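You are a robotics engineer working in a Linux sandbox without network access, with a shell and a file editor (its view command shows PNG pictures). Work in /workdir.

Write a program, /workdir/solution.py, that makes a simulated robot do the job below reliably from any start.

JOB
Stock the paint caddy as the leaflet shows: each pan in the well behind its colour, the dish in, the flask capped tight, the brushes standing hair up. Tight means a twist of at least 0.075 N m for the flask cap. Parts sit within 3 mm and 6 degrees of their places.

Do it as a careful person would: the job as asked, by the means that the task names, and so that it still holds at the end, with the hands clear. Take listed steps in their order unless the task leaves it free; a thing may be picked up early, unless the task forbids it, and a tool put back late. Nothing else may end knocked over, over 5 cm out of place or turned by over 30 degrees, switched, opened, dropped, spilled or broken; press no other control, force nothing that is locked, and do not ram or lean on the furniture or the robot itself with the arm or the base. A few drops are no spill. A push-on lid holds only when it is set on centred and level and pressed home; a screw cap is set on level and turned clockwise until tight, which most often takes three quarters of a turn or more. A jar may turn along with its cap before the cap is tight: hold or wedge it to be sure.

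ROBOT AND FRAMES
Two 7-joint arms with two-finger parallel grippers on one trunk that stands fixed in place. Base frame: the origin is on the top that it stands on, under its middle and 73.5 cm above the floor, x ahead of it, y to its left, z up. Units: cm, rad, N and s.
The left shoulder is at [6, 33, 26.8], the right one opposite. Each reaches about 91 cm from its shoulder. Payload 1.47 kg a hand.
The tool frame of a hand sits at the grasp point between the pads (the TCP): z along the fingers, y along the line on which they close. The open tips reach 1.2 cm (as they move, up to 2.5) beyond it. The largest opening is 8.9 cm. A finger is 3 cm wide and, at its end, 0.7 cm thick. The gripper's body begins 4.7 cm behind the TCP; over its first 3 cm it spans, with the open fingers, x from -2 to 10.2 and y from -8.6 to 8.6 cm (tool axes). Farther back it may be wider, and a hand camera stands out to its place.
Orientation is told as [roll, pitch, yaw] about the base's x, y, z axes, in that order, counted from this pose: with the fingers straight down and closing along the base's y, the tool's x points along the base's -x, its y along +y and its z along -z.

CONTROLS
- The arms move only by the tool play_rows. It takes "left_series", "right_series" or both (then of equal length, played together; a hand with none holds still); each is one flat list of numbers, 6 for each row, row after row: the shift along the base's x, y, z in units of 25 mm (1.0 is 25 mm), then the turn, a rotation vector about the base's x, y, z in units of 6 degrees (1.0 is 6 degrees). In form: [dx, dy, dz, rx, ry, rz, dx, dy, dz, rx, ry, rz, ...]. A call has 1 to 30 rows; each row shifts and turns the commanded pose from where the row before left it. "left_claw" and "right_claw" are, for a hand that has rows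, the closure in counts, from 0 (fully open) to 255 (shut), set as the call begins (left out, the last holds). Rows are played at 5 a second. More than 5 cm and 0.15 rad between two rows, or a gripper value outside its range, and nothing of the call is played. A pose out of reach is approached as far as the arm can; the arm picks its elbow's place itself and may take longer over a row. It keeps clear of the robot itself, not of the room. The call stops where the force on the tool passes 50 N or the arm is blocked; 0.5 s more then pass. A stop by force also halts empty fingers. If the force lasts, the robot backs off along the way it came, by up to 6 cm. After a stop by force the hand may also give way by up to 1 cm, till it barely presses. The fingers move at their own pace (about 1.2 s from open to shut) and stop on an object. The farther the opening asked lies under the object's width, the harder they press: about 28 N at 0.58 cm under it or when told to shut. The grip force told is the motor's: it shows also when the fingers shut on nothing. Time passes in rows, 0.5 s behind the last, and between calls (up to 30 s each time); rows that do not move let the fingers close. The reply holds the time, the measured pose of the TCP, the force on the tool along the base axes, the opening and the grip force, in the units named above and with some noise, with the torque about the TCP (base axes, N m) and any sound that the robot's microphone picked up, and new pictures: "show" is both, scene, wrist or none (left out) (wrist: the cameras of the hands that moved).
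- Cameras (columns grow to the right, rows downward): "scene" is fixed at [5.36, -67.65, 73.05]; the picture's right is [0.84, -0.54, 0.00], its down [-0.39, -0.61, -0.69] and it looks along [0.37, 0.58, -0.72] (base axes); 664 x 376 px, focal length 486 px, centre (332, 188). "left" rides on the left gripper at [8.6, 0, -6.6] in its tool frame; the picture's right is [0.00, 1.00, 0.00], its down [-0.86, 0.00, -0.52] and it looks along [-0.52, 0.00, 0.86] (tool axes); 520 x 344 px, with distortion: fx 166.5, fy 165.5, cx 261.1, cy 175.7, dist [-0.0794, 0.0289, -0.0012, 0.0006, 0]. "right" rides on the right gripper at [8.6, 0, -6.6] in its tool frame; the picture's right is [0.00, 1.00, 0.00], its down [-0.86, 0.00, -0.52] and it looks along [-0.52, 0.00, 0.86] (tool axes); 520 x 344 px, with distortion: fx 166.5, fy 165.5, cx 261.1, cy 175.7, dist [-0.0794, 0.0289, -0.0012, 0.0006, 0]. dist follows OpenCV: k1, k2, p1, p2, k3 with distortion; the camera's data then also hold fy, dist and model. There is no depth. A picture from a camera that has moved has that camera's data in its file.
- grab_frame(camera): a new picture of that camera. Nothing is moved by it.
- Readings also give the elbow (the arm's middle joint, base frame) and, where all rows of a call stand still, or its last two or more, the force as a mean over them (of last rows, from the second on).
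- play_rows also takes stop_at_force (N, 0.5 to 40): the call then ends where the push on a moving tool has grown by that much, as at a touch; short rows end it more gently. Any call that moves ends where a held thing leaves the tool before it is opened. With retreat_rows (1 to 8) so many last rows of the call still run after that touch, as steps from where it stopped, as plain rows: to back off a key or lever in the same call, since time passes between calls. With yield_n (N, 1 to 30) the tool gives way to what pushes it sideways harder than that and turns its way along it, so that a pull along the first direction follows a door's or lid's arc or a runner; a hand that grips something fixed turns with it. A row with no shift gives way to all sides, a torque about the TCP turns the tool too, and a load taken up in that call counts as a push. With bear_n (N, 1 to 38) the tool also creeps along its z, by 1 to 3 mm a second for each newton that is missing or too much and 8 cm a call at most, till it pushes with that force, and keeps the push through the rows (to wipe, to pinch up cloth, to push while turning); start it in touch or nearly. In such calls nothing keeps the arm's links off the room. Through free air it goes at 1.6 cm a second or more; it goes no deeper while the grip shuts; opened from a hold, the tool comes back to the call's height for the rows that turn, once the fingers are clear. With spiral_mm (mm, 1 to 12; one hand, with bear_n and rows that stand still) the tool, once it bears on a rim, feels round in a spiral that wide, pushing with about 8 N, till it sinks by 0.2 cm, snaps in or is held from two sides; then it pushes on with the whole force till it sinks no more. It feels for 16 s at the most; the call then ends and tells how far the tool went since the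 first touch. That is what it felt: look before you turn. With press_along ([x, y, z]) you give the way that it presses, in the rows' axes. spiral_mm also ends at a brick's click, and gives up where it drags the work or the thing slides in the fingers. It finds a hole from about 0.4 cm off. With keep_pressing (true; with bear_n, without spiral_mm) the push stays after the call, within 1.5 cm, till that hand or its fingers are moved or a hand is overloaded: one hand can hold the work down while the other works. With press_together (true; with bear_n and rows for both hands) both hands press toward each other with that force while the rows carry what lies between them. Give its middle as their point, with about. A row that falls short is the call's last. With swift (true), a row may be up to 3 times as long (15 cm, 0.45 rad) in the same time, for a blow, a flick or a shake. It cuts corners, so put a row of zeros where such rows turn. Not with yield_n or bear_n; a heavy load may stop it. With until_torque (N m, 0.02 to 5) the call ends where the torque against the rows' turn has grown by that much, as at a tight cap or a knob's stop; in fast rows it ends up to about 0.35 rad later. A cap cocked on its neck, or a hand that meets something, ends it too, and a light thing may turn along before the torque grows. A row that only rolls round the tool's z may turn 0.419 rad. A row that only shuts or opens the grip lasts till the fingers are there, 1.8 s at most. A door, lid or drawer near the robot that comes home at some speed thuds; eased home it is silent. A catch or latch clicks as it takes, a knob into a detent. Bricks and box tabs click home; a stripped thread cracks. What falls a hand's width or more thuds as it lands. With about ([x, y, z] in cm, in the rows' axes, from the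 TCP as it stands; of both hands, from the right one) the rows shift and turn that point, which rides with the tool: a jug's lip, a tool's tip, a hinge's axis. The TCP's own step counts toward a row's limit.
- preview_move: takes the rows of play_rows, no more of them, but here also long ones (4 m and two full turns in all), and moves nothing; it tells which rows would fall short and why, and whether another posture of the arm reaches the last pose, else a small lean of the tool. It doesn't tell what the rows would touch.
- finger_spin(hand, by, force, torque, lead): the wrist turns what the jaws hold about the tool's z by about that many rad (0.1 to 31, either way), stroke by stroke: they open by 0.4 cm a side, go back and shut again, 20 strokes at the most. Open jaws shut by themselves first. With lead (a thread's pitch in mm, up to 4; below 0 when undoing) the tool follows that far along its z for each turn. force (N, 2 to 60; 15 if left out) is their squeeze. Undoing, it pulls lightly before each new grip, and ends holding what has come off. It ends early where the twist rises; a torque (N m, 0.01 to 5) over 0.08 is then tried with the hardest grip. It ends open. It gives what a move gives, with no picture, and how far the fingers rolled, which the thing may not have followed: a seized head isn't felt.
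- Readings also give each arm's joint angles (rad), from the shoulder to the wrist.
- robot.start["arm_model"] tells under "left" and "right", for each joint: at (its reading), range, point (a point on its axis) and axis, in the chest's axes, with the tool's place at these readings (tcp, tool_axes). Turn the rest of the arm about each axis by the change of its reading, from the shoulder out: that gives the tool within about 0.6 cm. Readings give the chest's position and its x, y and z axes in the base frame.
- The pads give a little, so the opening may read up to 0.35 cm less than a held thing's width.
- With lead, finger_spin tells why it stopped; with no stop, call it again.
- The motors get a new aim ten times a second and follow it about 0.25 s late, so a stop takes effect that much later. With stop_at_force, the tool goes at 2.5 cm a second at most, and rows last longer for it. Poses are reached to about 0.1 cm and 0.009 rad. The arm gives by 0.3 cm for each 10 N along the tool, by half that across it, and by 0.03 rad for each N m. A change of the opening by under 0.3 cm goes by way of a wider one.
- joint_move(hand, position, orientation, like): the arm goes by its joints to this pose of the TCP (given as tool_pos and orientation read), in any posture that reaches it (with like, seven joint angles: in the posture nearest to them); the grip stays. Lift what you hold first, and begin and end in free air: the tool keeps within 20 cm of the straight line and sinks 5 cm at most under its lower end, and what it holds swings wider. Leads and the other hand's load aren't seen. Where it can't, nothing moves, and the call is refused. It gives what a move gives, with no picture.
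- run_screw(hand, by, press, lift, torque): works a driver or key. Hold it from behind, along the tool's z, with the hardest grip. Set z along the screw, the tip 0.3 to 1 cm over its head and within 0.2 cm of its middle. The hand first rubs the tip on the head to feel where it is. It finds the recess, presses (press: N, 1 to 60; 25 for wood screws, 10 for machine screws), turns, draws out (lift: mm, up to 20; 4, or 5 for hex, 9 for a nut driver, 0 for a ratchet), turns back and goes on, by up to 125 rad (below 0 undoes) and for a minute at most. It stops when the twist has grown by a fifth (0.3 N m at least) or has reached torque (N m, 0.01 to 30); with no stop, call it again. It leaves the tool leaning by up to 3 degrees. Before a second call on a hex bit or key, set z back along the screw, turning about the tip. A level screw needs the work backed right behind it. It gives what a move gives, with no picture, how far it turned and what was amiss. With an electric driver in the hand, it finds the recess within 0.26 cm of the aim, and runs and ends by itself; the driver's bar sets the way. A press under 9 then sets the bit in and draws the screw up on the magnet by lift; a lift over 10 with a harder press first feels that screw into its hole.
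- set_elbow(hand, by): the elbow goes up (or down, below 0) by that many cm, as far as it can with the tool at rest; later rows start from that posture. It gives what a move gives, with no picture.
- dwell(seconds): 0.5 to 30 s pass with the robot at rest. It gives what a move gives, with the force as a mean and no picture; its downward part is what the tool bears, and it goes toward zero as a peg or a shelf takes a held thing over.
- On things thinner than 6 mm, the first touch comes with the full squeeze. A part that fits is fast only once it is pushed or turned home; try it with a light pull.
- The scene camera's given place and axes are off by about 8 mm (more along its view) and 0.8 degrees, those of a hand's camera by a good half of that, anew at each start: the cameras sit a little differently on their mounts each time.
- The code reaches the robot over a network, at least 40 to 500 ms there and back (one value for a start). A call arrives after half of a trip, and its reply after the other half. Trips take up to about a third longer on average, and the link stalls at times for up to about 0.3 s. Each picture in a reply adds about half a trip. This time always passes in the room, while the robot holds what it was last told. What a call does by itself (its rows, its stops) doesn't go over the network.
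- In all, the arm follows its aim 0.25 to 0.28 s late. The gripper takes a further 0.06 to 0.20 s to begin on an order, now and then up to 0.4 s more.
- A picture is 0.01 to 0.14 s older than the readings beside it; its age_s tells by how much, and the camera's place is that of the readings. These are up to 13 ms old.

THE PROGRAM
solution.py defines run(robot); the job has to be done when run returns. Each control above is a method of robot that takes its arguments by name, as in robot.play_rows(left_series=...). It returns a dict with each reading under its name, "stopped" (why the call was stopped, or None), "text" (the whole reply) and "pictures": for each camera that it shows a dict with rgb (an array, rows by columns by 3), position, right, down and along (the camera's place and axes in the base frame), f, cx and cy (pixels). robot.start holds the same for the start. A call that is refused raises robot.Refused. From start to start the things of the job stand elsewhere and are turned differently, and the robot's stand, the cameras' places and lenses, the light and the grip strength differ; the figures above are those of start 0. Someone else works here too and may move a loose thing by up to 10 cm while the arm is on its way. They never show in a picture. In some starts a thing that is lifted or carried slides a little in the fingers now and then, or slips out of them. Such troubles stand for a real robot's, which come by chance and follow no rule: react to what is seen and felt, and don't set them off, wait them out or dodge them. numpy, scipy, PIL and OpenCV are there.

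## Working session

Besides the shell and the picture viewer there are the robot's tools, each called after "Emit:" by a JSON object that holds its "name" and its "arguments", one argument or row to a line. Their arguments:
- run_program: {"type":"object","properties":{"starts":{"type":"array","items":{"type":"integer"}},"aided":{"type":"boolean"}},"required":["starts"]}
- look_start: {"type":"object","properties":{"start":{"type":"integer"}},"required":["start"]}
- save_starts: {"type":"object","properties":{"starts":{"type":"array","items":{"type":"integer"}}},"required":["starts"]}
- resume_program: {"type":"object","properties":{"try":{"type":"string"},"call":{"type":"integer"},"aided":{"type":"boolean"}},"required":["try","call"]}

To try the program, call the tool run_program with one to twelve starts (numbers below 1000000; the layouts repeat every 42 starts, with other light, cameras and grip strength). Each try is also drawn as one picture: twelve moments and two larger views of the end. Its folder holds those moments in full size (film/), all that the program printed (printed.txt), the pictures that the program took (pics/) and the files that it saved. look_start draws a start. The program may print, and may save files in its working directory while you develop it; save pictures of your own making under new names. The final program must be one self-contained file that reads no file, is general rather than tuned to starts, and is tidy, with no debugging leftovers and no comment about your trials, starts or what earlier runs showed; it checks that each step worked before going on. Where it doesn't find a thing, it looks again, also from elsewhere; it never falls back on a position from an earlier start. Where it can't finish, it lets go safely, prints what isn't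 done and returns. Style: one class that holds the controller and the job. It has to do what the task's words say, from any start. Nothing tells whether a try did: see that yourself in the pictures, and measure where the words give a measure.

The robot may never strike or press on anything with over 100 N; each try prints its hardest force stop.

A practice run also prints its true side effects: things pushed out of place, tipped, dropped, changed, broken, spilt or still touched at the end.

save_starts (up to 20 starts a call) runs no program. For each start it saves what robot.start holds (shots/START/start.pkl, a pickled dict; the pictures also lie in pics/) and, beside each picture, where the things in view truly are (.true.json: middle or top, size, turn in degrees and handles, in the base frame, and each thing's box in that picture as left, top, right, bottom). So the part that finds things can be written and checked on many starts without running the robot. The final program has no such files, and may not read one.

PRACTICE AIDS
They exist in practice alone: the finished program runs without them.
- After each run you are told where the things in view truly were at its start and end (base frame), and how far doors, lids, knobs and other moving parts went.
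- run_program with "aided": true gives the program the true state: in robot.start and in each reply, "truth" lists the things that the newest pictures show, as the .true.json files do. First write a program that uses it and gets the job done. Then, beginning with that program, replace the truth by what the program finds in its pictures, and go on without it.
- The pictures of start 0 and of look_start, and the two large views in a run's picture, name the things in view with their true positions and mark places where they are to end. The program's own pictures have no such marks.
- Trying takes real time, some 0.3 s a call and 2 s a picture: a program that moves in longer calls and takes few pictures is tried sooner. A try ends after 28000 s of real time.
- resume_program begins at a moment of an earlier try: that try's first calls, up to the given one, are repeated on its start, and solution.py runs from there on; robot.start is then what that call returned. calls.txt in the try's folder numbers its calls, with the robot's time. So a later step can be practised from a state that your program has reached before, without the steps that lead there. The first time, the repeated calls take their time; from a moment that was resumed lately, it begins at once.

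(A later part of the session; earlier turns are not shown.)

```bash
cd /workdir; cat src/60_plan.py src/70_handle.py src/99_run.py tmp/rec.py tmp/dbg.py tmp/main.py tmp/v.py
```

```text
    # ------------------------------------------------------------ planning

    def elbow_room(self, hand, stance):
        """How far a stance keeps out of the zone around the other arm's base."""
        return min(length(stance[:2] - arm.base) for other, arm in self.arms.items() if other != hand) - 22

    def strain(self, hand, stance, opening, without=None):
        """A cost for standing there with cramped fingers and joints; infinite if it will not do."""
        pose = tool_frame(stance)
        key = (hand, opening, without is None, *np.round(pose[:3], 2).ravel())
        if key not in self.strains:
            self.strains[key], room = np.inf, self.elbow_room(hand, stance)
            failed = any(other == hand and length((stance - bad)[:3]) < 1.5 and length(wrap((stance - bad)[3:])) < 0.1
                         for other, bad in self.failed_stances)
            gap = -1 if failed or room < 0 else self.gap(hand_shape(opening), pose, without)
            play = upright_posture(self.arms[hand], stance)[1] if gap > 0.25 else -1
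            if play > -0.02 and self.way_up(hand, stance, TRANSIT_HEIGHTS[hand])[1] is not None:
                self.strains[key] = (1.5 * max(0.7 - gap, 0) + 15 * max(0.12 - play, 0) + 0.5 * max(4 - room, 0)
                                     + 0.03 * (self.polar(hand, stance)[4] - np.pi) ** 2)
        return self.strains[key]

    def free_place(self, thing):
        """The place on the table, among those where things stood, with the most room for a hand."""
        area = cv2.convexHull(np.float32(self.bare_places or [self.caddy[:2, 3]]))
        places = [np.array([x, y]) for x in np.arange(16, 46, 1.5) for y in np.arange(-70, 20, 1.5)
                  if cv2.pointPolygonTest(area, (x, y), True) > -1.5]
        edges = np.vstack([apply(pose, shape.points)[:, :2] for shape, pose in self.obstacles(thing)])

        def merit(place):
            radius = length(place - self.arms["right"].base)
            on_caddy = (abs(apply(inverse(self.caddy), np.r_[place, 0])[:2]) < CADDY.corners.max(0)[:2]).all()
            return min(length(edges - place).min(), 9) - 0.5 * max(26 - radius, 0) - 0.02 * radius - 99 * on_caddy

        return max(places, key=merit)

    def goals(self, thing, grasp, place):
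        """Poses that a held thing can be given, with costs: in its seat, or else at a place on the table.

        There it may stand upright or lie on its side, which is half the way up from its head.
        """
        if place is None:
            seat = self.caddy @ thing.seat @ frame(UP * THREAD_LENGTH * (thing.kind == "cap"))
            return [(0, seat @ frame(axes=turn(yaw))) for yaw in np.arange(thing.turns) * 2 * np.pi / thing.turns]
        goals, line = [], tool_frame(grasp.stance)[:3, 1] @ grasp.squared[:3, :3]
        for quarter, yaw in itertools.product((0, 1, -1), np.arange(12) * np.pi / 6):
            goal = frame(axes=turn(yaw) @ spun(quarter * np.pi / 2 * line))
            shift = np.r_[place - apply(goal, thing.middle)[:2], -apply(goal, thing.shape.corners)[:, 2].min()]
            if bool(quarter) == (thing.kind == "brush") or (quarter and grasp.squared[2, 2] < -0.5):
                goals.append((3.0 * abs(quarter), frame(shift) @ goal))
        return goals

    def best_setting(self, hand, thing, grasp, hold, place):
        """The cost, the goal and the stance with which a held thing is best set down, or None."""
        ways, opening = [], round(grasp.width + RELEASE_ROOM, 1)
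        for cost, goal in self.goals(thing, grasp, place):
            stance = stance_of(goal @ inverse(hold))
            if not (0.6 if place is None and thing.kind == "brush" else -0.7) < stance[3] < 1.45:
                continue
            fall = max(0.15 - apply(tool_frame(stance), hand_shape(opening).corners)[:, 2].min(), 0)
            if fall < 0.8 and (place is None or self.gap(thing.shape, frame(UP) @ goal, thing) > 1):
                stance, goal = raised(stance, fall), frame(fall * UP) @ goal
                cost += pitch_cost(stance[3]) + 3 * fall + self.strain(hand, stance, opening, thing)
                ways += [(cost, goal, stance)] if np.isfinite(cost) else []
        return min(ways, key=lambda way: way[0], default=None)

    def plan(self, thing):
        """The best hand and grasp to bring a thing to its seat or else to a free place, and that place; or None."""
        self.strains = {}
        handy = "left" if thing.kind == "brush" else "right"
        ways = [(grasp.cost + 3 * (hand != handy), hand, grasp) for grasp in list_grasps(thing) for hand in HANDS]
        ways.sort(key=lambda way: way[0])
        best, free = (np.inf, None), self.free_place(thing)
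        staged = thing.pose[2, 2] > 0.9 and length(thing.pose[:2, 3] - free) < 2
        for place, detour in ((None, 0), (free, 6))[:1 if staged else 2]:
            for cost, hand, grasp in ways:
                if cost + detour > best[0] - (3 if thing.kind == "brush" and not detour else 1):
                    break
                cost += detour + self.strain(hand, grasp.stance, grasp.opening)
                if cost < best[0] - 0.5:
                    hold = inverse(tool_frame(grasp.stance)) @ grasp.squared
                    setting = self.best_setting(hand, thing, grasp, hold, place)
                    if setting and cost + setting[0] < best[0]:
                        best = (cost + setting[0], (hand, grasp, place))
        return best[1]

    # ------------------------------------------------------------ handling

    def back_off(self, hand):
        self.move(hand, [backed(self.stance(hand), STAND_OFF)])

    def pick(self, hand, thing, grasp):
        """Look at the thing from close by, then take hold of it and lift it; tells whether it is held."""
        arm = self.arms[hand]
        self.make_way(hand)
        if not self.travel(hand, backed(grasp.stance, STAND_OFF), grasp.opening):
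            self.failed_stances.append((hand, grasp.stance))
            return False
        before, thing.last_place = thing.pose, apply(thing.pose, thing.middle)
        thing.pose = self.find_again(self.look(hand), thing, before)
        if thing.pose is None:
            return False
        change = thing.pose @ inverse(before)
        stance = stance_of(change @ tool_frame(grasp.stance))
        self.move(hand, [backed(stance, STAND_OFF - 1), stance], stop_at_force=6)
        there = length(self.tool(hand)[:3, 3] - stance[:3]) < 0.3
        if there:
            self.grip(hand, 0)
        if not there or not self.holding(hand, grasp.width):
            self.failed_stances.append((hand, grasp.stance))
            self.grip(hand, grasp.opening)
            self.back_off(hand)
            return False
        if thing.kind == "cap" and thing.last_place[2] > thing.seat[2, 3]:
            self.take_reply(hand, self.robot.finger_spin(hand=hand, by=-30.0, lead=-THREAD_PITCH_MM))
            stance = self.stance(hand)
        short = apply(inverse(self.tool(hand)), stance[:3]) * (1, 0, 1)
        hold = frame(short) @ inverse(tool_frame(grasp.stance)) @ grasp.squared
        arm.hold = fit_hold(self.look(hand), thing, hold, grasp.anchor, sideways=True)
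        arm.load, arm.grasp, thing.pose = thing, grasp, None
        return True

    def lower(self, hand, stance, sink):
        """Lower the load to a stance through a rim that is sink above it; where it stops short, press and feel."""
        self.move(hand, [raised(stance, sink + 0.5)], stop_at_force=10)
        if self.arms[hand].load:
            self.move(hand, [raised(stance, -0.6)], step=0.25, stop_at_force=3)
        for feeling in ({}, {"spiral_mm": 4}):
            if sink and self.arms[hand].load and self.tool(hand)[2, 3] > stance[2] + 0.3:
                self.play(hand, [self.stance(hand)] * 2, bear_n=8, press_along=[0, 0, -1], **feeling)
        return bool(self.arms[hand].load) and self.tool(hand)[2, 3] < stance[2] + max(0.4, sink / 2)

    def put(self, hand, place):
        """Bring the load into its seat, or to a place on the table, and keep hold of it; tells whether it is there."""
        arm, thing = self.arms[hand], self.arms[hand].load
        sink = thing.sink if place is None else 0.0
        for _ in range(4):
            self.strains = {}
            setting = arm.load and self.best_setting(hand, thing, arm.grasp, arm.hold, place)
            if not setting:
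                return False
            _, goal, stance = setting
            goal, hover = inverse(self.caddy) @ goal, raised(stance, sink + 1.5)
            near = length((hover - self.stance(hand))[:2]) < 1.5 and length(wrap((hover - self.stance(hand))[3:])) < 0.2
            if not (self.move(hand, [hover]) if near else self.travel(hand, hover)):
                self.failed_stances += [(hand, stance)] if arm.load else []
                continue
            view = self.look(hand)
            arm.hold = fit_hold(view, thing, arm.hold, arm.grasp.anchor, sideways=False)
            if place is None and not self.track_caddy(view, placed_hulls(thing.shape, view.tool @ arm.hold)):
                self.find_caddy(hand)
            elif self.lower(hand, stance_of(self.caddy @ goal @ inverse(arm.hold)), sink):
                return True
            elif arm.load:
                self.move(hand, [raised(self.stance(hand), hover[2] - self.stance(hand)[2])])
        return False

    def let_go(self, hand):
        """Ease the jaws, so that the load settles between them, then open them."""
        arm = self.arms[hand]
        thing, arm.load = arm.load, None
        thing.pose = self.tool(hand) @ arm.hold
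        if thing.kind == "brush":
            self.grip(hand, self.opening(hand) + 0.32)
        self.grip(hand, arm.grasp.width + RELEASE_ROOM)

    def tighten(self, hand, cap):
        """Screw the cap down until a fresh grip finds it tight at once; tells whether it does."""
        anchor = apply(self.caddy @ cap.seat, cap.middle)
        grip = grasp_stance(anchor + (THREAD_LENGTH - 0.4) * UP, 0, self.stance(hand)[4], cap.widths[0], 0)
        self.move(hand, [grip], stop_at_force=5)
        for _ in range(4):
            reply = self.robot.finger_spin(hand=hand, by=24.0, torque=CAP_TORQUE, lead=THREAD_PITCH_MM)
            self.take_reply(hand, reply)
            if "torque" in (reply["stopped"] or "") and abs(reply["fingers rolled"]) < 0.3:
                return True
        return False

    def deliver(self, hand, place):
        """Set the load down, in its seat if that can be done, and check it there."""
        arm, thing = self.arms[hand], self.arms[hand].load
        seated = place is None and self.put(hand, None)
        if not seated and arm.load and not self.put(hand, self.free_place(thing)) and arm.load:
            self.move(hand, [raised(self.stance(hand), -self.stance(hand)[2])], stop_at_force=3)
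        if not arm.load:
            return
        self.let_go(hand)
        if seated and thing.kind == "cap":
            self.cap_is_tight = self.tighten(hand, thing)
        self.back_off(hand)
        if seated:
            view = self.look(hand)
            self.track_caddy(view)
            thing.done = self.shows_seated([view], thing) or True
            thing.pose = self.caddy @ thing.seat

    def stock(self, thing):
        """Bring one thing to its seat, trying again after what goes wrong on the way."""
        self.failed_stances, searches = [], 0
        for _ in range(12):
            if thing.pose is None and searches < 3:
                self.search(thing, searches)
                searches = searches + 1 if thing.pose is None else 0
            elif thing.done or thing.pose is None:
                return
            else:
                way = self.plan(thing)
                if way is None:
                    return
                hand, grasp, place = way
                if self.pick(hand, thing, grasp):
                    self.deliver(hand, place)

    def work(self):
        if self.survey():
            for thing in self.things:
                self.stock(thing)
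        for hand in HANDS:
            self.park(hand)
        for thing in self.things:
            if not thing.done:
                print(f"Not done: the {thing.name} is not in its place.")


def run(robot):
    CaddyStocker(robot).work()

class _Rec:
    """development only: records every call"""
    def __init__(s,r):
        import pickle; s.pk=pickle; s.n=0; s.truth=None; s.refused=None; s.last=None
        s.r=r; s.start=r.start; s.Refused=r.Refused; s.f=open('log.pkl','wb'); s.pk.dump(('start',{},r.start),s.f)
    def __getattr__(s,n):
        def call(**k):
            s.refused=None
            try: o=getattr(s.r,n)(**k)
            except s.Refused as e: s.refused=str(e); print('   REFUSED',n,e); raise
            s.n+=1; s.last=(n,k); s.pk.dump((n,k,o),s.f); s.f.flush()
            if o.get('sound') or 'microphone' in o.get('text','') or 'heard' in o.get('text',''): print('   SOUND',s.n,[l for l in o['text'].split('\n') if 'sound' in l or 'heard' in l or 'microph' in l])
            if o.get('stopped') and not any(w in o['stopped'] for w in ('as much as was asked','sank and bears','twist at the wrist')): print('   STOP',s.n,n,o['stopped'])
            if n=='grab_frame': s.truth=o.get('truth')
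            return o
        return call


def instrument(robot,c):
    import pickle,traceback,time
    np.set_printoptions(suppress=True,precision=2,linewidth=250)
    ev=open('ev.pkl','wb'); last={}
    def P(*a): print('[%d %.0fs]'%(robot.n,c.readings['t']),*a)
    def pp(p): return None if p is None else (p[:3,3],round(float(np.degrees(heading(p[:,0]))),1),'tilt',round(float(np.degrees(lean_of(p))),1))
    def tr(name):
        T=robot.truth or []; key=name.replace(' pan',' paint pan')
        return [(t['centre'],t['yaw'],t['tilt']) for t in T if t['name'].endswith(key)]
    def hook(name,fn):
        if not hasattr(c,name): return
        old=getattr(c,name)
        def new(*a,**k):
            t=time.process_time(); r=old(*a,**k); last['dt']=time.process_time()-t
            try: fn(r,*a,**k)
            except Exception: traceback.print_exc()
            return r
        setattr(c,name,new)
    def dump(*a): pickle.dump((robot.n,)+a,ev); ev.flush()
    def state(): dump('state',c.caddy,c.leaflets,{t.name:(t.pose,t.done,t.last_place) for t in c.things})
    hook('find_caddy',lambda r,h,**k:(P('CADDY',h,k,len(r),pp(c.caddy),c.arms[h].mount.round(3).tolist()),dump('calib',h,c.caddy,c.arms[h].mount)))
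    hook('survey',lambda r:(P('found; missing',[t.name for t in c.things if t.pose is None],'leaflets',[pp(p)[:2] for p in c.leaflets]),dump('things',{t.name:t.pose for t in c.things},c.leaflets)))
    hook('search',lambda r,t,*a:(P('SEARCH',t.name,a,'last',t.last_place,'->',None if t.pose is None else (apply(t.pose,t.middle),pp(t.pose)[1:]),t.done,tr(t.name),'dt %.1f'%last['dt']),state()))
    hook('plan',lambda r,t,*a,**k:P('PLAN',t.name,None if r is None else (r[0],c.polar(r[0],r[1].stance),r[1].width,r[1].opening,'' if r[2] is None else ('STAGE',r[2])),'dt %.1f'%last['dt']))
    hook('travel',lambda r,h,t,*a:None if r else P('  travel FAILED',h,t,c.stance(h),c.readings['stopped'],robot.refused))
    def fa(r,v,t,p0):
        p=p0 if r is None else r; sc=c.screens(t)
        P('  again',t.name,'ok' if r is not None else 'LOST',apply(p,t.middle),'d',(p-p0)[:2,3],'sc %.2f miss %.2f'%(shape_score([v],t.shape,p,sc),colour_miss([v],t,p,sc)),tr(t.name)); dump('again',t.name,p0,r)
    hook('find_again',fa)
    hook('pick',lambda r,h,t,g:None if r else P('  pick FAILED w',c.opening(h),c.tool(h)[:3,3],c.readings['stopped']))
    g=globals(); old_fit=g['fit_hold']
    def mh(v,t,h0,anchor,sideways):
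        r=old_fit(v,t,h0,anchor,sideways); ac=np.cross(v.tool[:3,1],UP); pt=t.middle*(t.kind!='brush')
        d=apply(v.tool@r,pt)-apply(v.tool@h0,pt); a=spin_of(r[:3,:3]@h0[:3,:3].T)[1]; T=tr(t.name)
        e=(T[0][0]-apply(v.tool@r,t.middle)) if T else None
        P('  hold','A' if sideways else 'B',np.array([d@ac,d[2]]),'%.1f deg'%np.degrees(a),'sc %.2f'%shape_score([v],t.shape,v.tool@r),'' if e is None else ('true-est',np.array([e@ac,e@v.tool[:3,1],e[2]]),T[0][2])); dump('hold',t.name,h0,r,sideways)
        return r
    g['fit_hold']=mh
    hook('track_caddy',lambda r,*a:(P('  caddy',r,pp(c.caddy)[:2]) if not r or length((c.caddy-last.get('cad',c.caddy))[:2,3])>.08 else None,last.update(cad=c.caddy)))
    hook('lower',lambda r,h,s,d:P('  lower',r,'err',c.tool(h)[:3,3]-s[:3],'pitch %.2f'%s[3],'SPIRAL' if 'spiral_mm' in robot.last[1] else 'press' if 'bear_n' in robot.last[1] else '',(c.readings['stopped'] or '')[32:70]))
    hook('put',lambda r,h,*a:None if r else P('  put FAILED w',c.opening(h),c.readings['stopped']))
    def mp(r,v,t):
        seat=c.caddy@t.seat; sc=c.screens(t); p=refine(v,t,seat,sc,rise=.15,lean=.05)
        P('  placed',t.name,r,len(v),'off %.2f'%distance(t.shape,p,seat),'lean %.1f'%np.degrees(lean_of(p)),'sc %.2f'%shape_score(v,t.shape,p,sc),'seat',apply(seat,t.middle),tr(t.name)); dump('placed',t.name,seat,p); state()
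    hook('shows_seated',mp)
    hook('tighten',lambda r,h,t:P('  tighten',r,c.readings['stopped'],c.readings.get('fingers rolled'),c.readings.get('strokes'),c.tool(h)[:3,3]))
    return P,tr,hook,dump,state


def run(robot):
    import traceback
    robot=_Rec(robot); c=CaddyStocker(robot); P,*_=instrument(robot,c)
    try: c.work()
    except Exception: traceback.print_exc(); P('CRASH')
    print(('.'*99+'\n')*16); P('END', 'done',sum(t.done for t in c.things))
import sys; sys.path.insert(0,'/workdir/tmp')
from off import *
def getrun(r,s):
    L,d=loadrun(r,s); E=[]
    f=open(d+'/ev.pkl','rb')
    while True:
        try: E.append(pickle.load(f))
        except Exception: break
    mounts={'left':np.zeros(6),'right':np.zeros(6)}
    for e in E:
        if e[1]=='calib': mounts[e[2]]=e[4]
    return L,E,views_of(L,mounts),mounts
def full(v,k=1,items=()):
    im=np.clip(v.rgb,0,255).astype(np.uint8)[:,:,::-1].copy()
    if k!=1: im=cv2.resize(im,None,fx=k,fy=k,interpolation=cv2.INTER_CUBIC)
    for shape,pose in items:
        pts,_=visible_edges(v,shape,pose)
        for u in (project(v,apply(pose,pts))+.5)*k-.5: cv2.circle(im,tuple(np.round(u).astype(int).tolist()),1,(0,255,0),-1)
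    im=im[::-1,::-1].copy(); cv2.putText(im,str(v.n),(3,14),0,.5,(0,255,255)); return im
def texts(L,a,b):
    for i in range(a,b+1):
        n,k,o=L[i]; kk={x:(y if not isinstance(y,list) or len(y)<8 else len(y)//6) for x,y in k.items()}
        h='left' if any('left' in str(x) for x in list(k.keys())+[k.get('hand',''),k.get('camera','')]) else 'right'
        print(i,n,kk,*( [o['t'],o[h+'_tool_pos'],'F',o[h+'_wrist_force'],'M',o[h+'_moment'],'w',o[h+'_gripper_width'],o[h+'_grip_force'],o['stopped'],o.get('sound','')] if h+'_tool_pos' in o else []))
if __name__=='__main__':
    r,s=sys.argv[1],sys.argv[2]; L,E,V,m=getrun(r,s)
    a,b=map(int,sys.argv[3:5]); texts(L,a,b)
    ims=[full(v) for v in V if a<=v.n<=b]
    if ims: mont(ims,min(3,len(ims)))
```

```bash
cd /workdir; for s in 57 74 43; do echo == $s; grep -n -A14 -E "PLAN (orange|blue) pan" runs/016_start$s/printed.txt | grep -v "^\.\.\." | head -60 | cut -c1-260; done
```

```text
== 57
4:[68 98s] PLAN blue pan ('right', array([16.63,  1.23,  3.5 , -0.3 ,  3.04]), 3.2, np.float64(4.6), '') dt 0.8
5-[77 135s]   again blue pan ok [ 11.47 -17.32   0.71] d [-0.01  0.06] sc 0.47 miss 0.16 [([11.4, -17.4, 0.7], -115.0, 0)]
6-[80 139s]   hold A [0.08 0.  ] -0.0 deg sc 0.40 ('true-est', array([-0.15,  0.01,  0.11]), 0)
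7-[87 152s]   hold B [ 0. -0.] -0.0 deg sc 0.48 ('true-est', array([-0.19, -0.03,  0.11]), 0)
8-[89 155s]   lower True err [ 0.04  0.06 -0.01] pitch -0.30  he force on the tool changed by as muc
9-[92 157s]   placed blue pan True 1 off 0.08 lean 0.4 sc 0.54 seat [25.3  -7.46  2.92] [([25.3, -7.4, 2.9], -93.0, 0)]
10-[92 157s] PLAN purple pan ('right', array([41.13,  0.07,  3.17,  0.  ,  1.53]), 3.2, np.float64(4.6), '') dt 0.3
11-[97 166s]   again purple pan ok [ 47.1  -29.95   0.72] d [ 0.1  -0.01] sc 0.48 miss 0.10 [([47.1, -29.9, 0.7], -84.0, 0)]
12-[100 170s]   hold A [ 0.13 -0.  ] -0.1 deg sc 0.49 ('true-est', array([-0.11,  0.02,  0.13]), 0)
13-[104 177s]   hold B [ 0.   -0.18] 0.1 deg sc 0.48 ('true-est', array([-0.1 , -0.09,  0.22]), 0)
14-[107 181s]   lower True err [-0.02 -0.05  0.07] pitch 0.00 press 
15-[110 183s]   placed purple pan True 1 off 0.05 lean 0.6 sc 0.51 seat [25.42 -4.67  2.92] [([25.4, -4.7, 2.9], 87.0, 0)]
16-[110 183s] PLAN pink pan ('right', array([15.08,  0.83,  3.59, -0.5 ,  4.04]), 3.2, np.float64(4.6), '') dt 1.8
17-[116 195s]   again pink pan ok [ 16.17 -22.03   0.71] d [-0.06  0.03] sc 0.46 miss 0.19 [([16.2, -22.1, 0.7], -82.0, 0)]
18-[119 199s]   hold A [0.12 0.  ] -0.0 deg sc 0.20 ('true-est', array([-0.19, -0.02,  0.06]), 0)
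--
28:[147 239s] PLAN orange pan ('right', array([10.49,  0.79,  3.59, -0.5 ,  3.91]), 3.2, np.float64(3.9), '') dt 2.9
29-[152 253s]   again orange pan ok [ 13.33 -26.68   0.72] d [-0.02  0.03] sc 0.44 miss 0.24 [([13.3, -26.7, 0.7], -91.0, 0)]
30-[155 257s]   pick FAILED w 3.86 [ 13.36 -22.77   8.48] None
31:[155 257s] PLAN orange pan ('right', array([10.83,  0.83,  3.53,  0.75,  0.75]), 3.2, np.float64(4.6), '') dt 3.9
32-[161 277s]   again orange pan ok [ 13.32 -26.73   0.72] d [-0.01 -0.05] sc 0.55 miss 0.20 [([13.3, -26.7, 0.7], -91.0, 0)]
33-[164 281s]   pick FAILED w 4.57 [ 13.26 -21.57   7.34] None
34:[164 281s] PLAN orange pan ('right', array([10.26,  0.68,  3.38, -0.5 ,  2.77]), 2.0, np.float64(4.2), ('STAGE', array([40. ,  3.5]))) dt 4.6
35-[170 301s]   again orange pan ok [ 13.39 -26.7    0.72] d [0.06 0.02] sc 0.37 miss 0.12 [([13.3, -26.7, 0.7], -91.0, 0)]
36-[173 305s]   pick FAILED w 4.25 [ 16.62 -25.51   8.24] None
37:[173 305s] PLAN orange pan ('right', array([10.63,  0.64,  3.38, -0.5 ,  2.51]), 2.0, np.float64(3.4), ('STAGE', array([40. ,  3.5]))) dt 4.3
38-[179 321s]   again orange pan ok [ 13.33 -26.71   0.72] d [-0.05 -0.01] sc 0.49 miss 0.11 [([13.3, -26.7, 0.7], -91.0, 0)]
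39-[182 324s]   pick FAILED w 3.43 [ 17.4  -26.86   8.82] None
40:[182 324s] PLAN orange pan ('right', array([ 9.83,  0.71,  3.38, -0.5 ,  3.02]), 2.0, np.float64(5.0), ('STAGE', array([40. ,  3.5]))) dt 4.1
41-[188 341s]   again orange pan ok [ 13.35 -26.68   0.72] d [0.02 0.02] sc 0.40 miss 0.04 [([13.3, -26.7, 0.7], -91.0, 0)]
42-[191 344s]   pick FAILED w 5.07 [ 15.51 -25.27   8.  ] None
43:[191 344s] PLAN orange pan ('right', array([10.38,  0.62,  3.38, -0.5 ,  2.23]), 2.0, np.float64(3.5), ('STAGE', array([40. ,  3.5]))) dt 5.0
44-[196 361s]   travel FAILED right [ 16.06 -27.51   6.45  -0.5   -3.44] [ 16.14 -27.65  10.61  -0.5   -3.44] None None
45-[196 361s]   pick FAILED w 3.54 [ 16.14 -27.65  10.61] None
46:[196 361s] PLAN orange pan ('right', array([11.03,  0.61,  3.32,  0.75,  5.67]), 2.0, np.float64(3.4), ('STAGE', array([40. ,  3.5]))) dt 4.7
47-[201 384s]   again orange pan ok [ 13.37 -26.66   0.72] d [0.02 0.03] sc 0.54 miss 0.15 [([13.3, -26.7, 0.7], -91.0, 0)]
48-[204 388s]   pick FAILED w 3.39 [ 18.34 -26.72   6.99] None
49:[204 388s] PLAN orange pan ('right', array([10.71,  0.58,  3.32,  0.75,  5.4 ]), 2.0, np.float64(4.2), ('STAGE', array([40. ,  3.5]))) dt 5.5
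50-[210 407s]   again orange pan ok [ 13.31 -26.67   0.72] d [-0.06 -0.01] sc 0.46 miss 0.17 [([13.3, -26.7, 0.7], -91.0, 0)]
51-[213 410s]   pick FAILED w 4.18 [ 19.47 -28.66   8.26] None
52:[213 410s] PLAN orange pan ('right', array([10.39,  0.66,  3.19,  0.9 ,  5.62]), 2.0, np.float64(2.7), ('STAGE', array([40. ,  3.5]))) dt 5.4
53-[219 433s]   again orange pan ok [ 13.3  -26.7    0.72] d [-0.01 -0.03] sc 0.50 miss 0.14 [([13.3, -26.7, 0.7], -91.0, 0)]
54-[222 437s]   pick FAILED w 2.65 [ 18.7  -26.95   6.84] None
55:[222 437s] PLAN orange pan ('right', array([10.46,  0.6 ,  3.19,  0.9 ,  5.37]), 2.0, np.float64(3.5), ('STAGE', array([40. ,  3.5]))) dt 4.3
56-[229 457s]   again orange pan ok [ 13.3  -26.7    0.72] d [ 0.   -0.01] sc 0.49 miss 0.16 [([13.3, -26.7, 0.7], -91.0, 0)]
57-[232 460s]   pick FAILED w 3.47 [ 19.6  -28.86   7.28] None
58:[232 460s] PLAN orange pan None dt 3.9
59-[232 460s] PLAN yellow pan ('right', array([37.41,  0.41,  3.17,  0.  ,  1.41]), 3.2, np.float64(4.6), '') dt 0.4
60-[237 477s]   again yellow pan ok [ 40.29 -18.06   0.71] d [-0.01  0.07] sc 0.51 miss 0.17 [([40.3, -18.1, 0.7], -77.0, 0)]
61-[240 481s]   hold A [ 0.02 -0.  ] 0.1 deg sc 0.47 ('true-est', array([-0.13,  0.01,  0.13]), 0)
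62-[244 488s]   hold B [-0. -0.] -0.0 deg sc 0.45 ('true-est', array([-0.09,  0.02,  0.2 ]), 0)
63-[246 491s]   lower True err [-0.02 -0.02  0.01] pitch -0.00  he force on the tool changed by as muc
64-[249 493s]   placed yellow pan True 1 off 0.14 lean 1.6 sc 0.45 seat [25.99  6.52  2.92] [([26.0, 6.6, 2.9], 87.0, 0)]
65-[249 493s] PLAN black pan ('right', array([35.12,  0.21,  3.17,  0.  ,  0.46]), 3.2, np.float64(4.6), '') dt 0.3
66-[254 503s]   again black pan ok [ 40.19 -25.54   0.72] d [-0.1 -0. ] sc 0.62 miss 0.10 [([40.2, -25.5, 0.7], 37.0, 0)]
67-[257 507s]   hold A [0.07 0.  ] -0.1 deg sc 0.55 ('true-est', array([-0.08,  0.08,  0.17]), 0)
68-[261 515s]   hold B [0.   0.06] 0.1 deg sc 0.55 ('true-est', array([-0.03, -0.08,  0.11]), 0)
69-[263 518s]   lower True err [-0.07 -0.07  0.07] pitch -0.00  he force on the tool changed by as muc
70-[266 520s]   placed black pan True 1 off 0.08 lean 1.7 sc 0.59 seat [19.68 -7.18  2.92] [([19.6, -7.2, 2.9], -93.0, 0)]
71-[266 520s] PLAN grey pan ('right', array([15.92,  0.22,  3.59, -0.5 ,  1.6 ]), 3.2, np.float64(4.6), '') dt 5.9
== 74
4:[67 106s] PLAN blue pan ('right', array([10.28, -0.07,  3.63, -0.5 ,  2.83]), 2.0, np.float64(3.4), '') dt 2.3
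5-[75 145s]   again blue pan ok [ 15.69 -33.45   0.71] d [0.03 0.04] sc 0.56 miss 0.11 [([15.7, -33.4, 0.7], -112.0, 0)]
6-[78 149s]   pick FAILED w 3.36 [ 18.76 -34.83   8.75] None
7:[78 149s] PLAN blue pan ('right', array([ 9.85, -0.05,  3.63, -0.5 ,  3.11]), 2.0, np.float64(4.2), '') dt 2.4
8-[84 164s]   again blue pan ok [ 15.67 -33.41   0.71] d [-0.01  0.04] sc 0.50 miss 0.04 [([15.7, -33.4, 0.7], -112.0, 0)]
9-[87 168s]   pick FAILED w 4.17 [ 18.3  -33.54   8.06] None
10:[87 168s] PLAN blue pan ('right', array([ 9.82, -0.04,  3.63, -0.5 ,  3.43]), 2.0, np.float64(5.0), '') dt 3.8
11-[93 185s]   again blue pan ok [ 15.7  -33.42   0.71] d [ 0.03 -0.01] sc 0.45 miss 0.08 [([15.7, -33.4, 0.7], -112.0, 0)]
12-[96 189s]   pick FAILED w 4.95 [ 18.7  -32.69   9.09] None
13:[96 189s] PLAN blue pan ('right', array([10.66, -0.11,  3.63, -0.5 ,  2.58]), 2.0, np.float64(4.2), '') dt 4.1
14-[102 206s]   again blue pan ok [ 15.71 -33.44   0.71] d [ 0.01 -0.01] sc 0.49 miss 0.12 [([15.7, -33.4, 0.7], -112.0, 0)]
15-[105 209s]   pick FAILED w 4.18 [ 18.82 -36.15   9.24] None
16:[105 209s] PLAN blue pan ('right', array([10.56,  0.12,  3.42,  0.9 ,  1.02]), 3.2, np.float64(3.9), '') dt 4.8
17-[110 228s]   travel FAILED right [ 17.64 -29.25   5.59   0.9    1.14] [ 17.55 -29.21   9.28   0.9    1.14] None None
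18-[110 228s]   pick FAILED w 3.89 [ 17.55 -29.21   9.28] None
19:[110 228s] PLAN blue pan ('right', array([11.05, -0.14,  3.57,  0.75,  5.69]), 2.0, np.float64(4.2), '') dt 5.1
20-[117 258s]   again blue pan ok [ 15.46 -33.44   0.71] d [-0.25 -0.  ] sc 0.44 miss 0.18 [([15.7, -33.4, 0.7], -112.0, 0)]
21-[120 262s]   pick FAILED w 4.17 [ 19.67 -37.     7.54] None
22:[120 262s] PLAN blue pan None dt 4.6
23-[120 262s] PLAN purple pan ('right', array([39.59, -0.15,  3.17,  0.  ,  1.61]), 3.2, np.float64(4.6), '') dt 0.4
24-[125 278s]   again purple pan ok [ 45.11 -38.84   0.71] d [-0.04 -0.05] sc 0.55 miss 0.11 [([45.2, -38.8, 0.7], -97.0, 0)]
25-[128 282s]   hold A [-0.01 -0.  ] 0.1 deg sc 0.49 ('true-est', array([ 0.02, -0.03,  0.  ]), 0)
26-[132 290s]   hold B [ 0.   -0.02] 0.0 deg sc 0.45 ('true-est', array([-0.08, -0.04,  0.06]), 0)
27-[135 295s]   lower True err [-0.02 -0.03  0.01] pitch -0.00 press 
28-[138 298s]   placed purple pan True 1 off 0.14 lean 0.5 sc 0.54 seat [ 25.85 -13.6    2.92] [([25.9, -13.6, 2.9], 77.0, 0)]
29-[138 298s] PLAN pink pan ('right', array([21.94, -0.15,  3.5 , -0.3 ,  2.05]), 3.2, np.float64(4.6), '') dt 0.6
30-[144 308s]   again pink pan ok [ 27.7  -36.3    0.72] d [ 0.04 -0.03] sc 0.54 miss 0.10 [([27.7, -36.2, 0.7], -73.0, 0)]
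31-[147 312s]   hold A [0.07 0.  ] -0.1 deg sc 0.48 ('true-est', array([ 0.17, -0.01,  0.02]), 0)
32-[151 318s]   hold B [-0.  0.] -0.0 deg sc 0.41 ('true-est', array([ 0.02, -0.02,  0.05]), 0)
33-[154 323s]   lower True err [-0.03  0.11  0.2 ] pitch -0.30 press 
34-[157 325s]   placed pink pan True 1 off 0.11 lean 1.4 sc 0.50 seat [ 26.45 -10.88   2.92] [([26.5, -10.9, 2.9], 76.0, 0)]
35-[157 325s] PLAN red pan ('right', array([35.72,  0.04,  3.17,  0.  ,  1.51]), 3.2, np.float64(4.6), '') dt 0.3
36-[162 334s]   again red pan ok [ 41.62 -31.89   0.72] d [-0.08 -0.17] sc 0.52 miss 0.12 [([41.7, -31.7, 0.7], -92.0, 0)]
--
48:[213 418s] PLAN orange pan ('right', array([10.69, -1.19,  3.59, -0.5 ,  2.97]), 3.2, np.float64(4.6), '') dt 0.8
49-[219 434s]   again orange pan ok [  9.97 -42.74   0.72] d [0.06 0.04] sc 0.51 miss 0.13 [([10.0, -42.6, 0.7], -78.0, 0)]
50-[222 438s]   hold A [ 0.03 -0.  ] -0.1 deg sc 0.46 ('true-est', array([0.14, 0.01, 0.02]), 0)
51-[226 447s]   hold B [ 0.   -0.03] 0.1 deg sc 0.42 ('true-est', array([ 0.12, -0.03,  0.01]), 0)
52-[229 452s]   lower True err [-0.02  0.12  0.15] pitch -0.50 press 
53-[232 454s]   placed orange pan True 1 off 0.09 lean 0.6 sc 0.56 seat [27.75 -5.45  2.92] [([27.8, -5.3, 2.9], 77.0, 0)]
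54-[232 454s] PLAN yellow pan ('right', array([29.46, -0.17,  3.17,  0.  ,  1.68]), 3.2, np.float64(4.6), '') dt 0.4
55-[237 463s]   again yellow pan ok [ 35.03 -37.84   0.72] d [-0.03 -0.01] sc 0.56 miss 0.19 [([35.1, -37.7, 0.7], -95.0, 0)]
56-[240 468s]   hold A [ 0.08 -0.  ] 0.2 deg sc 0.51 ('true-est', array([0.08, 0.01, 0.  ]), 0)
57-[244 476s]   hold B [-0.   -0.07] -0.2 deg sc 0.48 ('true-est', array([-0.02,  0.01,  0.06]), 0)
58-[247 480s]   lower True err [ 0.01  0.07 -0.08] pitch 0.00 press 
59-[250 483s]   placed yellow pan True 1 off 0.08 lean 0.3 sc 0.58 seat [28.33 -2.78  2.92] [([28.4, -2.7, 2.9], 77.0, 0)]
60-[250 483s] PLAN black pan ('right', array([28.37,  0.  ,  3.17,  0.  ,  4.58]), 3.2, np.float64(4.6), '') dt 0.7
61-[255 492s]   again black pan ok [ 34.38 -32.88   0.71] d [0.01 0.03] sc 0.54 miss 0.02 [([34.4, -32.8, 0.7], -97.0, 0)]
62-[258 496s]   hold A [-0.08 -0.  ] 0.0 deg sc 0.51 ('true-est', array([-0.05, -0.  , -0.02]), 0)
== 43
4:[68 99s] PLAN blue pan ('right', array([19.88,  0.58,  3.5 , -0.3 ,  4.17]), 3.2, np.float64(4.6), '') dt 1.2
5-[76 131s]   again blue pan ok [ 22.58 -22.09   0.71] d [-0.01 -0.  ] sc 0.50 miss 0.31 [([22.5, -22.2, 0.7], -88.0, 0)]
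6-[79 135s]   hold A [ 0.16 -0.  ] -0.1 deg sc 0.45 ('true-est', array([ 0.02, -0.05,  0.11]), 0)
7-[83 142s]   hold B [-0.   -0.01] -0.0 deg sc 0.44 ('true-est', array([0.07, 0.  , 0.08]), 0)
8-[87 152s]   lower True err [-0.14 -0.27 -0.05] pitch -0.30 SPIRAL t sank and bears again, or is held fro
9-[90 155s]   caddy True (array([27.2 , -2.42,  0.  ]), 95.2)
10-[90 155s]   placed blue pan True 1 off 0.11 lean 0.9 sc 0.58 seat [25.35  0.22  2.92] [([25.3, 0.2, 2.9], -85.0, 0)]
11-[90 155s] PLAN purple pan ('right', array([44.17,  0.23,  3.17,  0.  ,  0.79]), 3.2, np.float64(4.6), '') dt 0.3
12-[95 164s]   again purple pan ok [ 49.06 -22.99   0.71] d [ 0.05 -0.04] sc 0.56 miss 0.19 [([49.0, -23.1, 0.7], -123.0, 0)]
13-[98 168s]   hold A [-0.05 -0.  ] 0.1 deg sc 0.52 ('true-est', array([-0.02, -0.06,  0.01]), 0)
14-[102 176s]   hold B [ 0.   -0.01] 0.1 deg sc 0.49 ('true-est', array([ 0.07, -0.02,  0.01]), 0)
15-[106 197s]   lower True err [ 0.08 -0.16  0.04] pitch -0.00 SPIRAL 
16-[109 200s]   caddy True (array([27.27, -2.43,  0.  ]), 94.5)
17-[109 200s]   placed purple pan True 1 off 0.09 lean 0.9 sc 0.50 seat [25.67 -2.56  2.92] [([25.7, -2.6, 2.9], 94.0, 0)]
18-[109 200s] PLAN pink pan ('right', array([21.6 ,  0.27,  3.5 , -0.3 ,  4.35]), 3.2, np.float64(4.6), '') dt 0.8
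--
32:[148 286s] PLAN orange pan ('right', array([ 9.3 ,  0.91,  3.38, -0.5 ,  3.14]), 2.0, np.float64(5.0), ('STAGE', array([ 44.5, -23.5]))) dt 3.5
33-[154 302s]   again orange pan LOST [ 11.64 -25.78   0.71] d [0. 0.] sc 0.02 miss 1.13 []
34-[154 302s]   pick FAILED w 4.99 [ 12.92 -24.33   6.45] None
35-[179 335s] SEARCH orange pan (0,) last [ 11.64 -25.78   0.71] -> None False [] dt 4.6
36-[203 367s] SEARCH orange pan (1,) last [ 11.64 -25.78   0.71] -> None False [] dt 4.5
37-[227 396s] SEARCH orange pan (2,) last [ 11.64 -25.78   0.71] -> None False [] dt 4.1
38-[227 396s] PLAN yellow pan ('right', array([29.1 ,  0.2 ,  3.17,  0.  ,  0.77]), 3.2, np.float64(4.6), '') dt 0.4
39-[232 407s]   again yellow pan ok [ 34.49 -27.21   0.71] d [-0.04 -0.  ] sc 0.62 miss 0.17 [([34.5, -27.3, 0.7], -124.0, 0)]
40-[235 411s]   hold A [-0.04 -0.  ] 0.1 deg sc 0.58 ('true-est', array([-0.04, -0.05,  0.01]), 0)
41-[239 420s]   hold B [ 0.   -0.02] 0.2 deg sc 0.50 ('true-est', array([0.05, 0.02, 0.05]), 0)
42-[241 423s]   lower True err [ 0.01 -0.05 -0.02] pitch -0.01  he force on the tool changed by as muc
43-[244 426s]   placed yellow pan True 1 off 0.09 lean 0.6 sc 0.48 seat [ 26.87 -13.52   2.92] [([26.8, -13.5, 2.9], 96.0, 0)]
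44-[244 426s] PLAN black pan ('right', array([32.51,  0.33,  3.17,  0.  ,  1.16]), 3.2, np.float64(4.6), '') dt 0.4
45-[249 435s]   again black pan ok [ 36.63 -22.45   0.71] d [-0.1  -0.05] sc 0.63 miss 0.06 [([36.7, -22.5, 0.7], -95.0, 0)]
46-[252 439s]   hold A [-0.07 -0.  ] -0.0 deg sc 0.56 ('true-est', array([-0.04,  0.  , -0.01]), 0)
```

```bash
cd /workdir; grep -n -B1 -A25 -E "PLAN purple pan" runs/016_start47/printed.txt | head -80 | cut -c1-260; echo; head -50 runs/016_start54/printed.txt | cut -c1-260; cat tmp/off.py
```

```text
9-[87 177s]   placed blue pan True 1 off 0.15 lean 1.2 sc 0.59 seat [ 25.12 -36.24   2.92] [([25.2, -36.2, 2.9], 95.0, 0)]
10:[87 177s] PLAN purple pan ('right', array([47.42, -0.62,  3.59, -0.5 ,  2.56]), 3.2, np.float64(4.6), '') dt 1.9
11-[92 188s]   again purple pan ok [ 44.52 -60.56   0.71] d [ 0.05 -0.01] sc 0.53 miss 0.08 [([44.5, -60.5, 0.7], -69.0, 0)]
12-[95 194s]   hold A [0. 0.] -0.1 deg sc 0.51 ('true-est', array([ 0.11, -0.02, -0.03]), 0)
13-[95 194s]   put FAILED w 3.21 None
14-[99 202s]   hold B [0.   0.01] -0.1 deg sc 0.52 ('true-est', array([ 0.05, -0.04, -0.04]), 0)
15-[101 206s]   lower True err [-0.01 -0.    0.04] pitch -0.50  he force on the tool changed by as muc
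16:[103 209s] PLAN purple pan ('right', array([39.95, -0.89,  3.63, -0.5 ,  2.99]), 3.2, np.float64(4.6), '') dt 1.8
17-[108 218s]   again purple pan ok [ 31.   -64.09   0.76] d [-0.01 -0.09] sc 0.54 miss 0.09 [([31.0, -63.9, 0.7], -60.0, 0)]
18-[111 225s]   pick FAILED w 4.6 [ 32.03 -65.84   7.16] None
19:[111 225s] PLAN purple pan ('right', array([39.95, -0.89,  3.55, -0.3 ,  2.98]), 3.2, np.float64(4.6), '') dt 2.8
20-[115 234s]   again purple pan ok [ 31.   -64.04   0.76] d [0.01 0.05] sc 0.51 miss 0.07 [([31.0, -63.9, 0.7], -60.0, 0)]
21-[118 240s]   pick FAILED w 4.6 [ 31.44 -65.05   7.16] None
22:[118 240s] PLAN purple pan None dt 67.6
23-[118 240s] PLAN pink pan ('right', array([20.7 , -1.03,  3.59, -0.5 ,  2.47]), 3.2, np.float64(4.6), '') dt 1.9
24-[123 280s]   again pink pan ok [ 16.61 -50.72   0.71] d [-0.01 -0.06] sc 0.53 miss 0.10 [([16.7, -50.7, 0.7], -98.0, 0)]
25-[126 285s]   hold A [0.01 0.  ] -0.2 deg sc 0.56 ('true-est', array([ 0.03, -0.03, -0.03]), 0)
26-[131 296s]   hold B [0.   0.01] 0.1 deg sc 0.40 ('true-est', array([0.01, 0.01, 0.  ]), 1)
27-[133 301s]   lower True err [-0.01 -0.02  0.01] pitch -0.50  he force on the tool changed by as muc
28-[136 304s]   placed pink pan True 1 off 0.14 lean 1.9 sc 0.50 seat [ 24.63 -30.64   2.92] [([24.6, -30.7, 2.9], 94.0, 0)]
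29-[136 304s] PLAN red pan ('right', array([41.26, -0.49,  3.59, -0.5 ,  2.31]), 3.2, np.float64(4.6), '') dt 1.6
30-[141 317s]   again red pan ok [ 42.3  -52.45   0.71] d [-0.02 -0.03] sc 0.61 miss 0.10 [([42.3, -52.4, 0.7], -76.0, 0)]
31-[144 322s]   hold A [ 0.01 -0.  ] -0.0 deg sc 0.54 ('true-est', array([ 0.07,  0.02, -0.03]), 0)
32-[149 333s]   hold B [-0.   -0.03] 0.0 deg sc 0.49 ('true-est', array([-0.01, -0.04,  0.07]), 1)
33-[152 338s]   lower True err [0.03 0.09 0.11] pitch -0.50 press 
34-[155 342s]   placed red pan True 1 off 0.09 lean 0.1 sc 0.56 seat [ 24.42 -27.81   2.92] [([24.5, -27.8, 2.9], 95.0, 0)]
35-[155 342s] PLAN orange pan ('right', array([23.93, -1.38,  3.5 , -0.3 ,  4.06]), 3.2, np.float64(4.6), '') dt 0.9
36-[160 353s]   again orange pan ok [ 10.47 -56.54   0.71] d [ 0.03 -0.07] sc 0.59 miss 0.16 [([10.5, -56.5, 0.7], -27.0, 0)]
37-[163 358s]   hold A [ 0.04 -0.  ] 0.1 deg sc 0.50 ('true-est', array([ 0.02, -0.06, -0.  ]), 0)
38-[168 369s]   hold B [ 0. -0.] 0.1 deg sc 0.49 ('true-est', array([-0.02,  0.04,  0.03]), 0)
39-[170 374s]   lower True err [ 0.01 -0.02  0.01] pitch -0.30  he force on the tool changed by as muc
40-[173 377s]   placed orange pan True 1 off 0.15 lean 1.7 sc 0.53 seat [ 24.19 -25.06   2.92] [([24.2, -25.1, 2.9], 95.0, 0)]
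41-[173 377s] PLAN yellow pan ('right', array([36.86, -0.71,  3.5 , -0.3 ,  2.63]), 3.2, np.float64(4.6), '') dt 1.3
42-[178 388s]   again yellow pan LOST [ 33.9  -57.02   0.72] d [0. 0.] sc 0.04 miss 1.23 [([34.5, -61.6, 0.7], -72.0, 0)]
43-[178 388s]   pick FAILED w 4.61 [ 34.23 -58.     6.77] None
44-[203 428s] SEARCH yellow pan (0,) last [ 33.9  -57.02   0.72] -> (array([ 34.49, -61.63,   0.71]), (106.8, 'tilt', 0.0)) False [([34.5, -61.6, 0.7], -72.0, 0)] dt 4.3
45-[203 428s] PLAN yellow pan ('right', array([39.62, -0.78,  3.59, -0.5 ,  2.64]), 3.2, np.float64(4.6), '') dt 5.0
46-[208 448s]   again yellow pan ok [ 34.52 -61.6    0.71] d [0.03 0.03] sc 0.58 miss 0.12 [([34.5, -61.6, 0.7], -72.0, 0)]
47-[211 453s]   hold A [0.01 0.  ] -0.1 deg sc 0.55 ('true-est', array([ 0.02, -0.  , -0.04]), 0)

[38 55s] CADDY right {'calibrate': True} 4 (array([ 23.2 , -24.79,   0.  ]), -79.3, 'tilt', 0.0) [0.185, -0.35, -0.034, 0.006, -0.01, -0.009]
[54 84s] CADDY left {'calibrate': True} 4 (array([ 23.24, -24.75,   0.  ]), -79.2, 'tilt', 0.0) [0.014, 0.343, -0.337, -0.0, -0.003, -0.004]
[66 98s] found; missing [] leaflets [(array([ 49.5, -13.5,   0. ]), -1.5), (array([55.5 , 35.75,  0.  ]), 0.0)]
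[66 98s] PLAN blue pan ('right', array([18.25, -0.53,  3.5 , -0.3 ,  2.16]), 3.2, np.float64(4.6), '') dt 1.9
[74 133s]   again blue pan ok [ 21.76 -42.12   0.72] d [0.05 0.1 ] sc 0.49 miss 0.17 [([21.7, -42.2, 0.7], -87.0, 0)]
[77 138s]   hold A [-0.01 -0.  ] -0.1 deg sc 0.53 ('true-est', array([-0.06,  0.06,  0.  ]), 0)
[82 147s]   hold B [ 0.   -0.04] 0.2 deg sc 0.49 ('true-est', array([-0.05, -0.01,  0.03]), 0)
[82 147s]   caddy False (array([ 23.24, -24.75,   0.  ]), -79.2)
Traceback (most recent call last):
  File "solution.py", line 1353, in run
    try: c.work()
         ~~~~~~^^
  File "solution.py", line 1276, in work
    self.stock(thing)
    ~~~~~~~~~~^^^^^^^
  File "solution.py", line 1271, in stock
    self.deliver(hand, place)
    ~~~~~~~~~~~~^^^^^^^^^^^^^
  File "solution.py", line 1241, in deliver
    seated = place is None and self.put(hand, None)
                               ~~~~~~~~^^^^^^^^^^^^
  File "solution.py", line 1314, in new
    t=time.process_time(); r=old(*a,**k); last['dt']=time.process_time()-t
                             ~~~^^^^^^^^
  File "solution.py", line 1210, in put
    self.find_caddy(hand)
    ~~~~~~~~~~~~~~~^^^^^^
  File "solution.py", line 1314, in new
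    t=time.process_time(); r=old(*a,**k); last['dt']=time.process_time()-t
                             ~~~^^^^^^^^
  File "solution.py", line 992, in find_caddy
    caddy, mount, agreeing = fit_caddy(views, caddy, reach, mount)
                             ~~~~~~~~~^^^^^^^^^^^^^^^^^^^^^^^^^^^^
  File "solution.py", line 547, in fit_caddy
    values = least_squares(lambda v: np.r_[misses(v).ravel(), v * stiffness], start, loss="soft_l1", f_scale=0.3).x
             ~~~~~~~~~~~~~^^^^^^^^^^^^^^^^^^^^^^^^^^^^^^^^^^^^^^^^^^^^^^^^^^^^^^^^^^^^^^^^^^^^^^^^^^^^^^^^^^^^^^^
import sys,pickle,glob,json; sys.path.insert(0,'/workdir/tmp')
from sol_core import *
np.set_printoptions(suppress=True,precision=3,linewidth=200)
def load(run):
    f=open(glob.glob(f'/workdir/runs/{run}*')[0]+'/log.pkl','rb'); L=[]
    while True:
        try: L.append(pickle.load(f))
        except Exception: return L
def views_of(L,mounts=None):
    V=[]; rd=L[0][2]
    for i,(n,k,o) in enumerate(L):
        if 'left_tool_pos' in o: rd=o
        if n=='grab_frame':
            h=k['camera']; v=make_view(o['pictures'][h],np.zeros(6) if mounts is None else mounts[h],rd[h+'_gripper_width']); v.hand=h; v.n=i; v.truth=o.get('truth'); v.w=rd[h+'_gripper_width']; V.append(v)
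    return V
def crop(v,P,items=(),size=(90,70),k=5,gain=None):
    c=project(v,np.array(P,float)); c=np.round(c)
    im=cv2.getRectSubPix(v.rgb,size,tuple(c)); im=cv2.resize(im,None,fx=k,fy=k,interpolation=cv2.INTER_CUBIC)
    im=np.clip(im*(gain or 1),0,255).astype(np.uint8)[:,:,::-1].copy()
    for shape,pose in items:
        pts,_=visible_edges(v,shape,pose)
        for u in (project(v,apply(pose,pts))-c+(np.array(size)-1)/2+.5)*k-.5: cv2.circle(im,tuple(np.round(u).astype(int).tolist()),1,(0,255,0),-1)
    im=im[::-1,::-1].copy(); cv2.putText(im,str(v.n),(3,14),0,.5,(0,255,255)); return im
def mont(ims,cols,out='/workdir/tmp/a.png'):
    ims=list(ims)
    while len(ims)%cols: ims.append(ims[0]*0)
    cv2.imwrite(out,np.vstack([np.hstack(ims[i:i+cols]) for i in range(0,len(ims),cols)]))
def sc(items,mk):
    t=[]
    for v,pose in items:
        p,n=visible_edges(v,mk,pose); a,b=edge_strength(v,project(v,apply(pose,p)),n); t.append(a/(a+.15))
    return np.concatenate(t).mean()
def fitd(groups,mk,d0,s=.05,n=900,z=0):
    "groups: [(views,(x,y,yaw))]"
    k=len(groups)*3
    def poses(x): return [frame((x[3*i],x[3*i+1],z),turn(x[3*i+2])) for i in range(len(groups))]
    def f(x): return -sc([(v,P) for (vs,_),P in zip(groups,poses(x)) for v in vs],mk(*x[k:]))
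    x=np.r_[np.concatenate([g[1] for g in groups]),d0]; best=f(x); rng=np.random.default_rng(0)
    for it in range(n):
        y=x.copy(); i=rng.integers(len(x),size=2); y[i]+=rng.normal(size=2)*s*(1-it/n/1.1)*np.where((i%3==2)&(i<k),.3,1); v=f(y)
        if v<best: best,x=v,y
    print(x,best); return mk(*x[k:]),poses(x)
def truth(s):
    T={}
    for f in sorted(glob.glob(f'/workdir/shots/{s%42}/pics/*.true.json')):
        d=json.load(open(f)); d=d if isinstance(d,list) else d.get('things',d)
        for t in d: T[t['name']]=t
    return T
def loadrun(r,s):
    d=f'/workdir/runs/{r}_start{s}'; L=load(f'{r}_start{s}/'[:-1]+'') if 0 else None
    f=open(d+'/log.pkl','rb'); L=[]
    while True:
        try: L.append(pickle.load(f))
        except Exception: break
    return L,d
```

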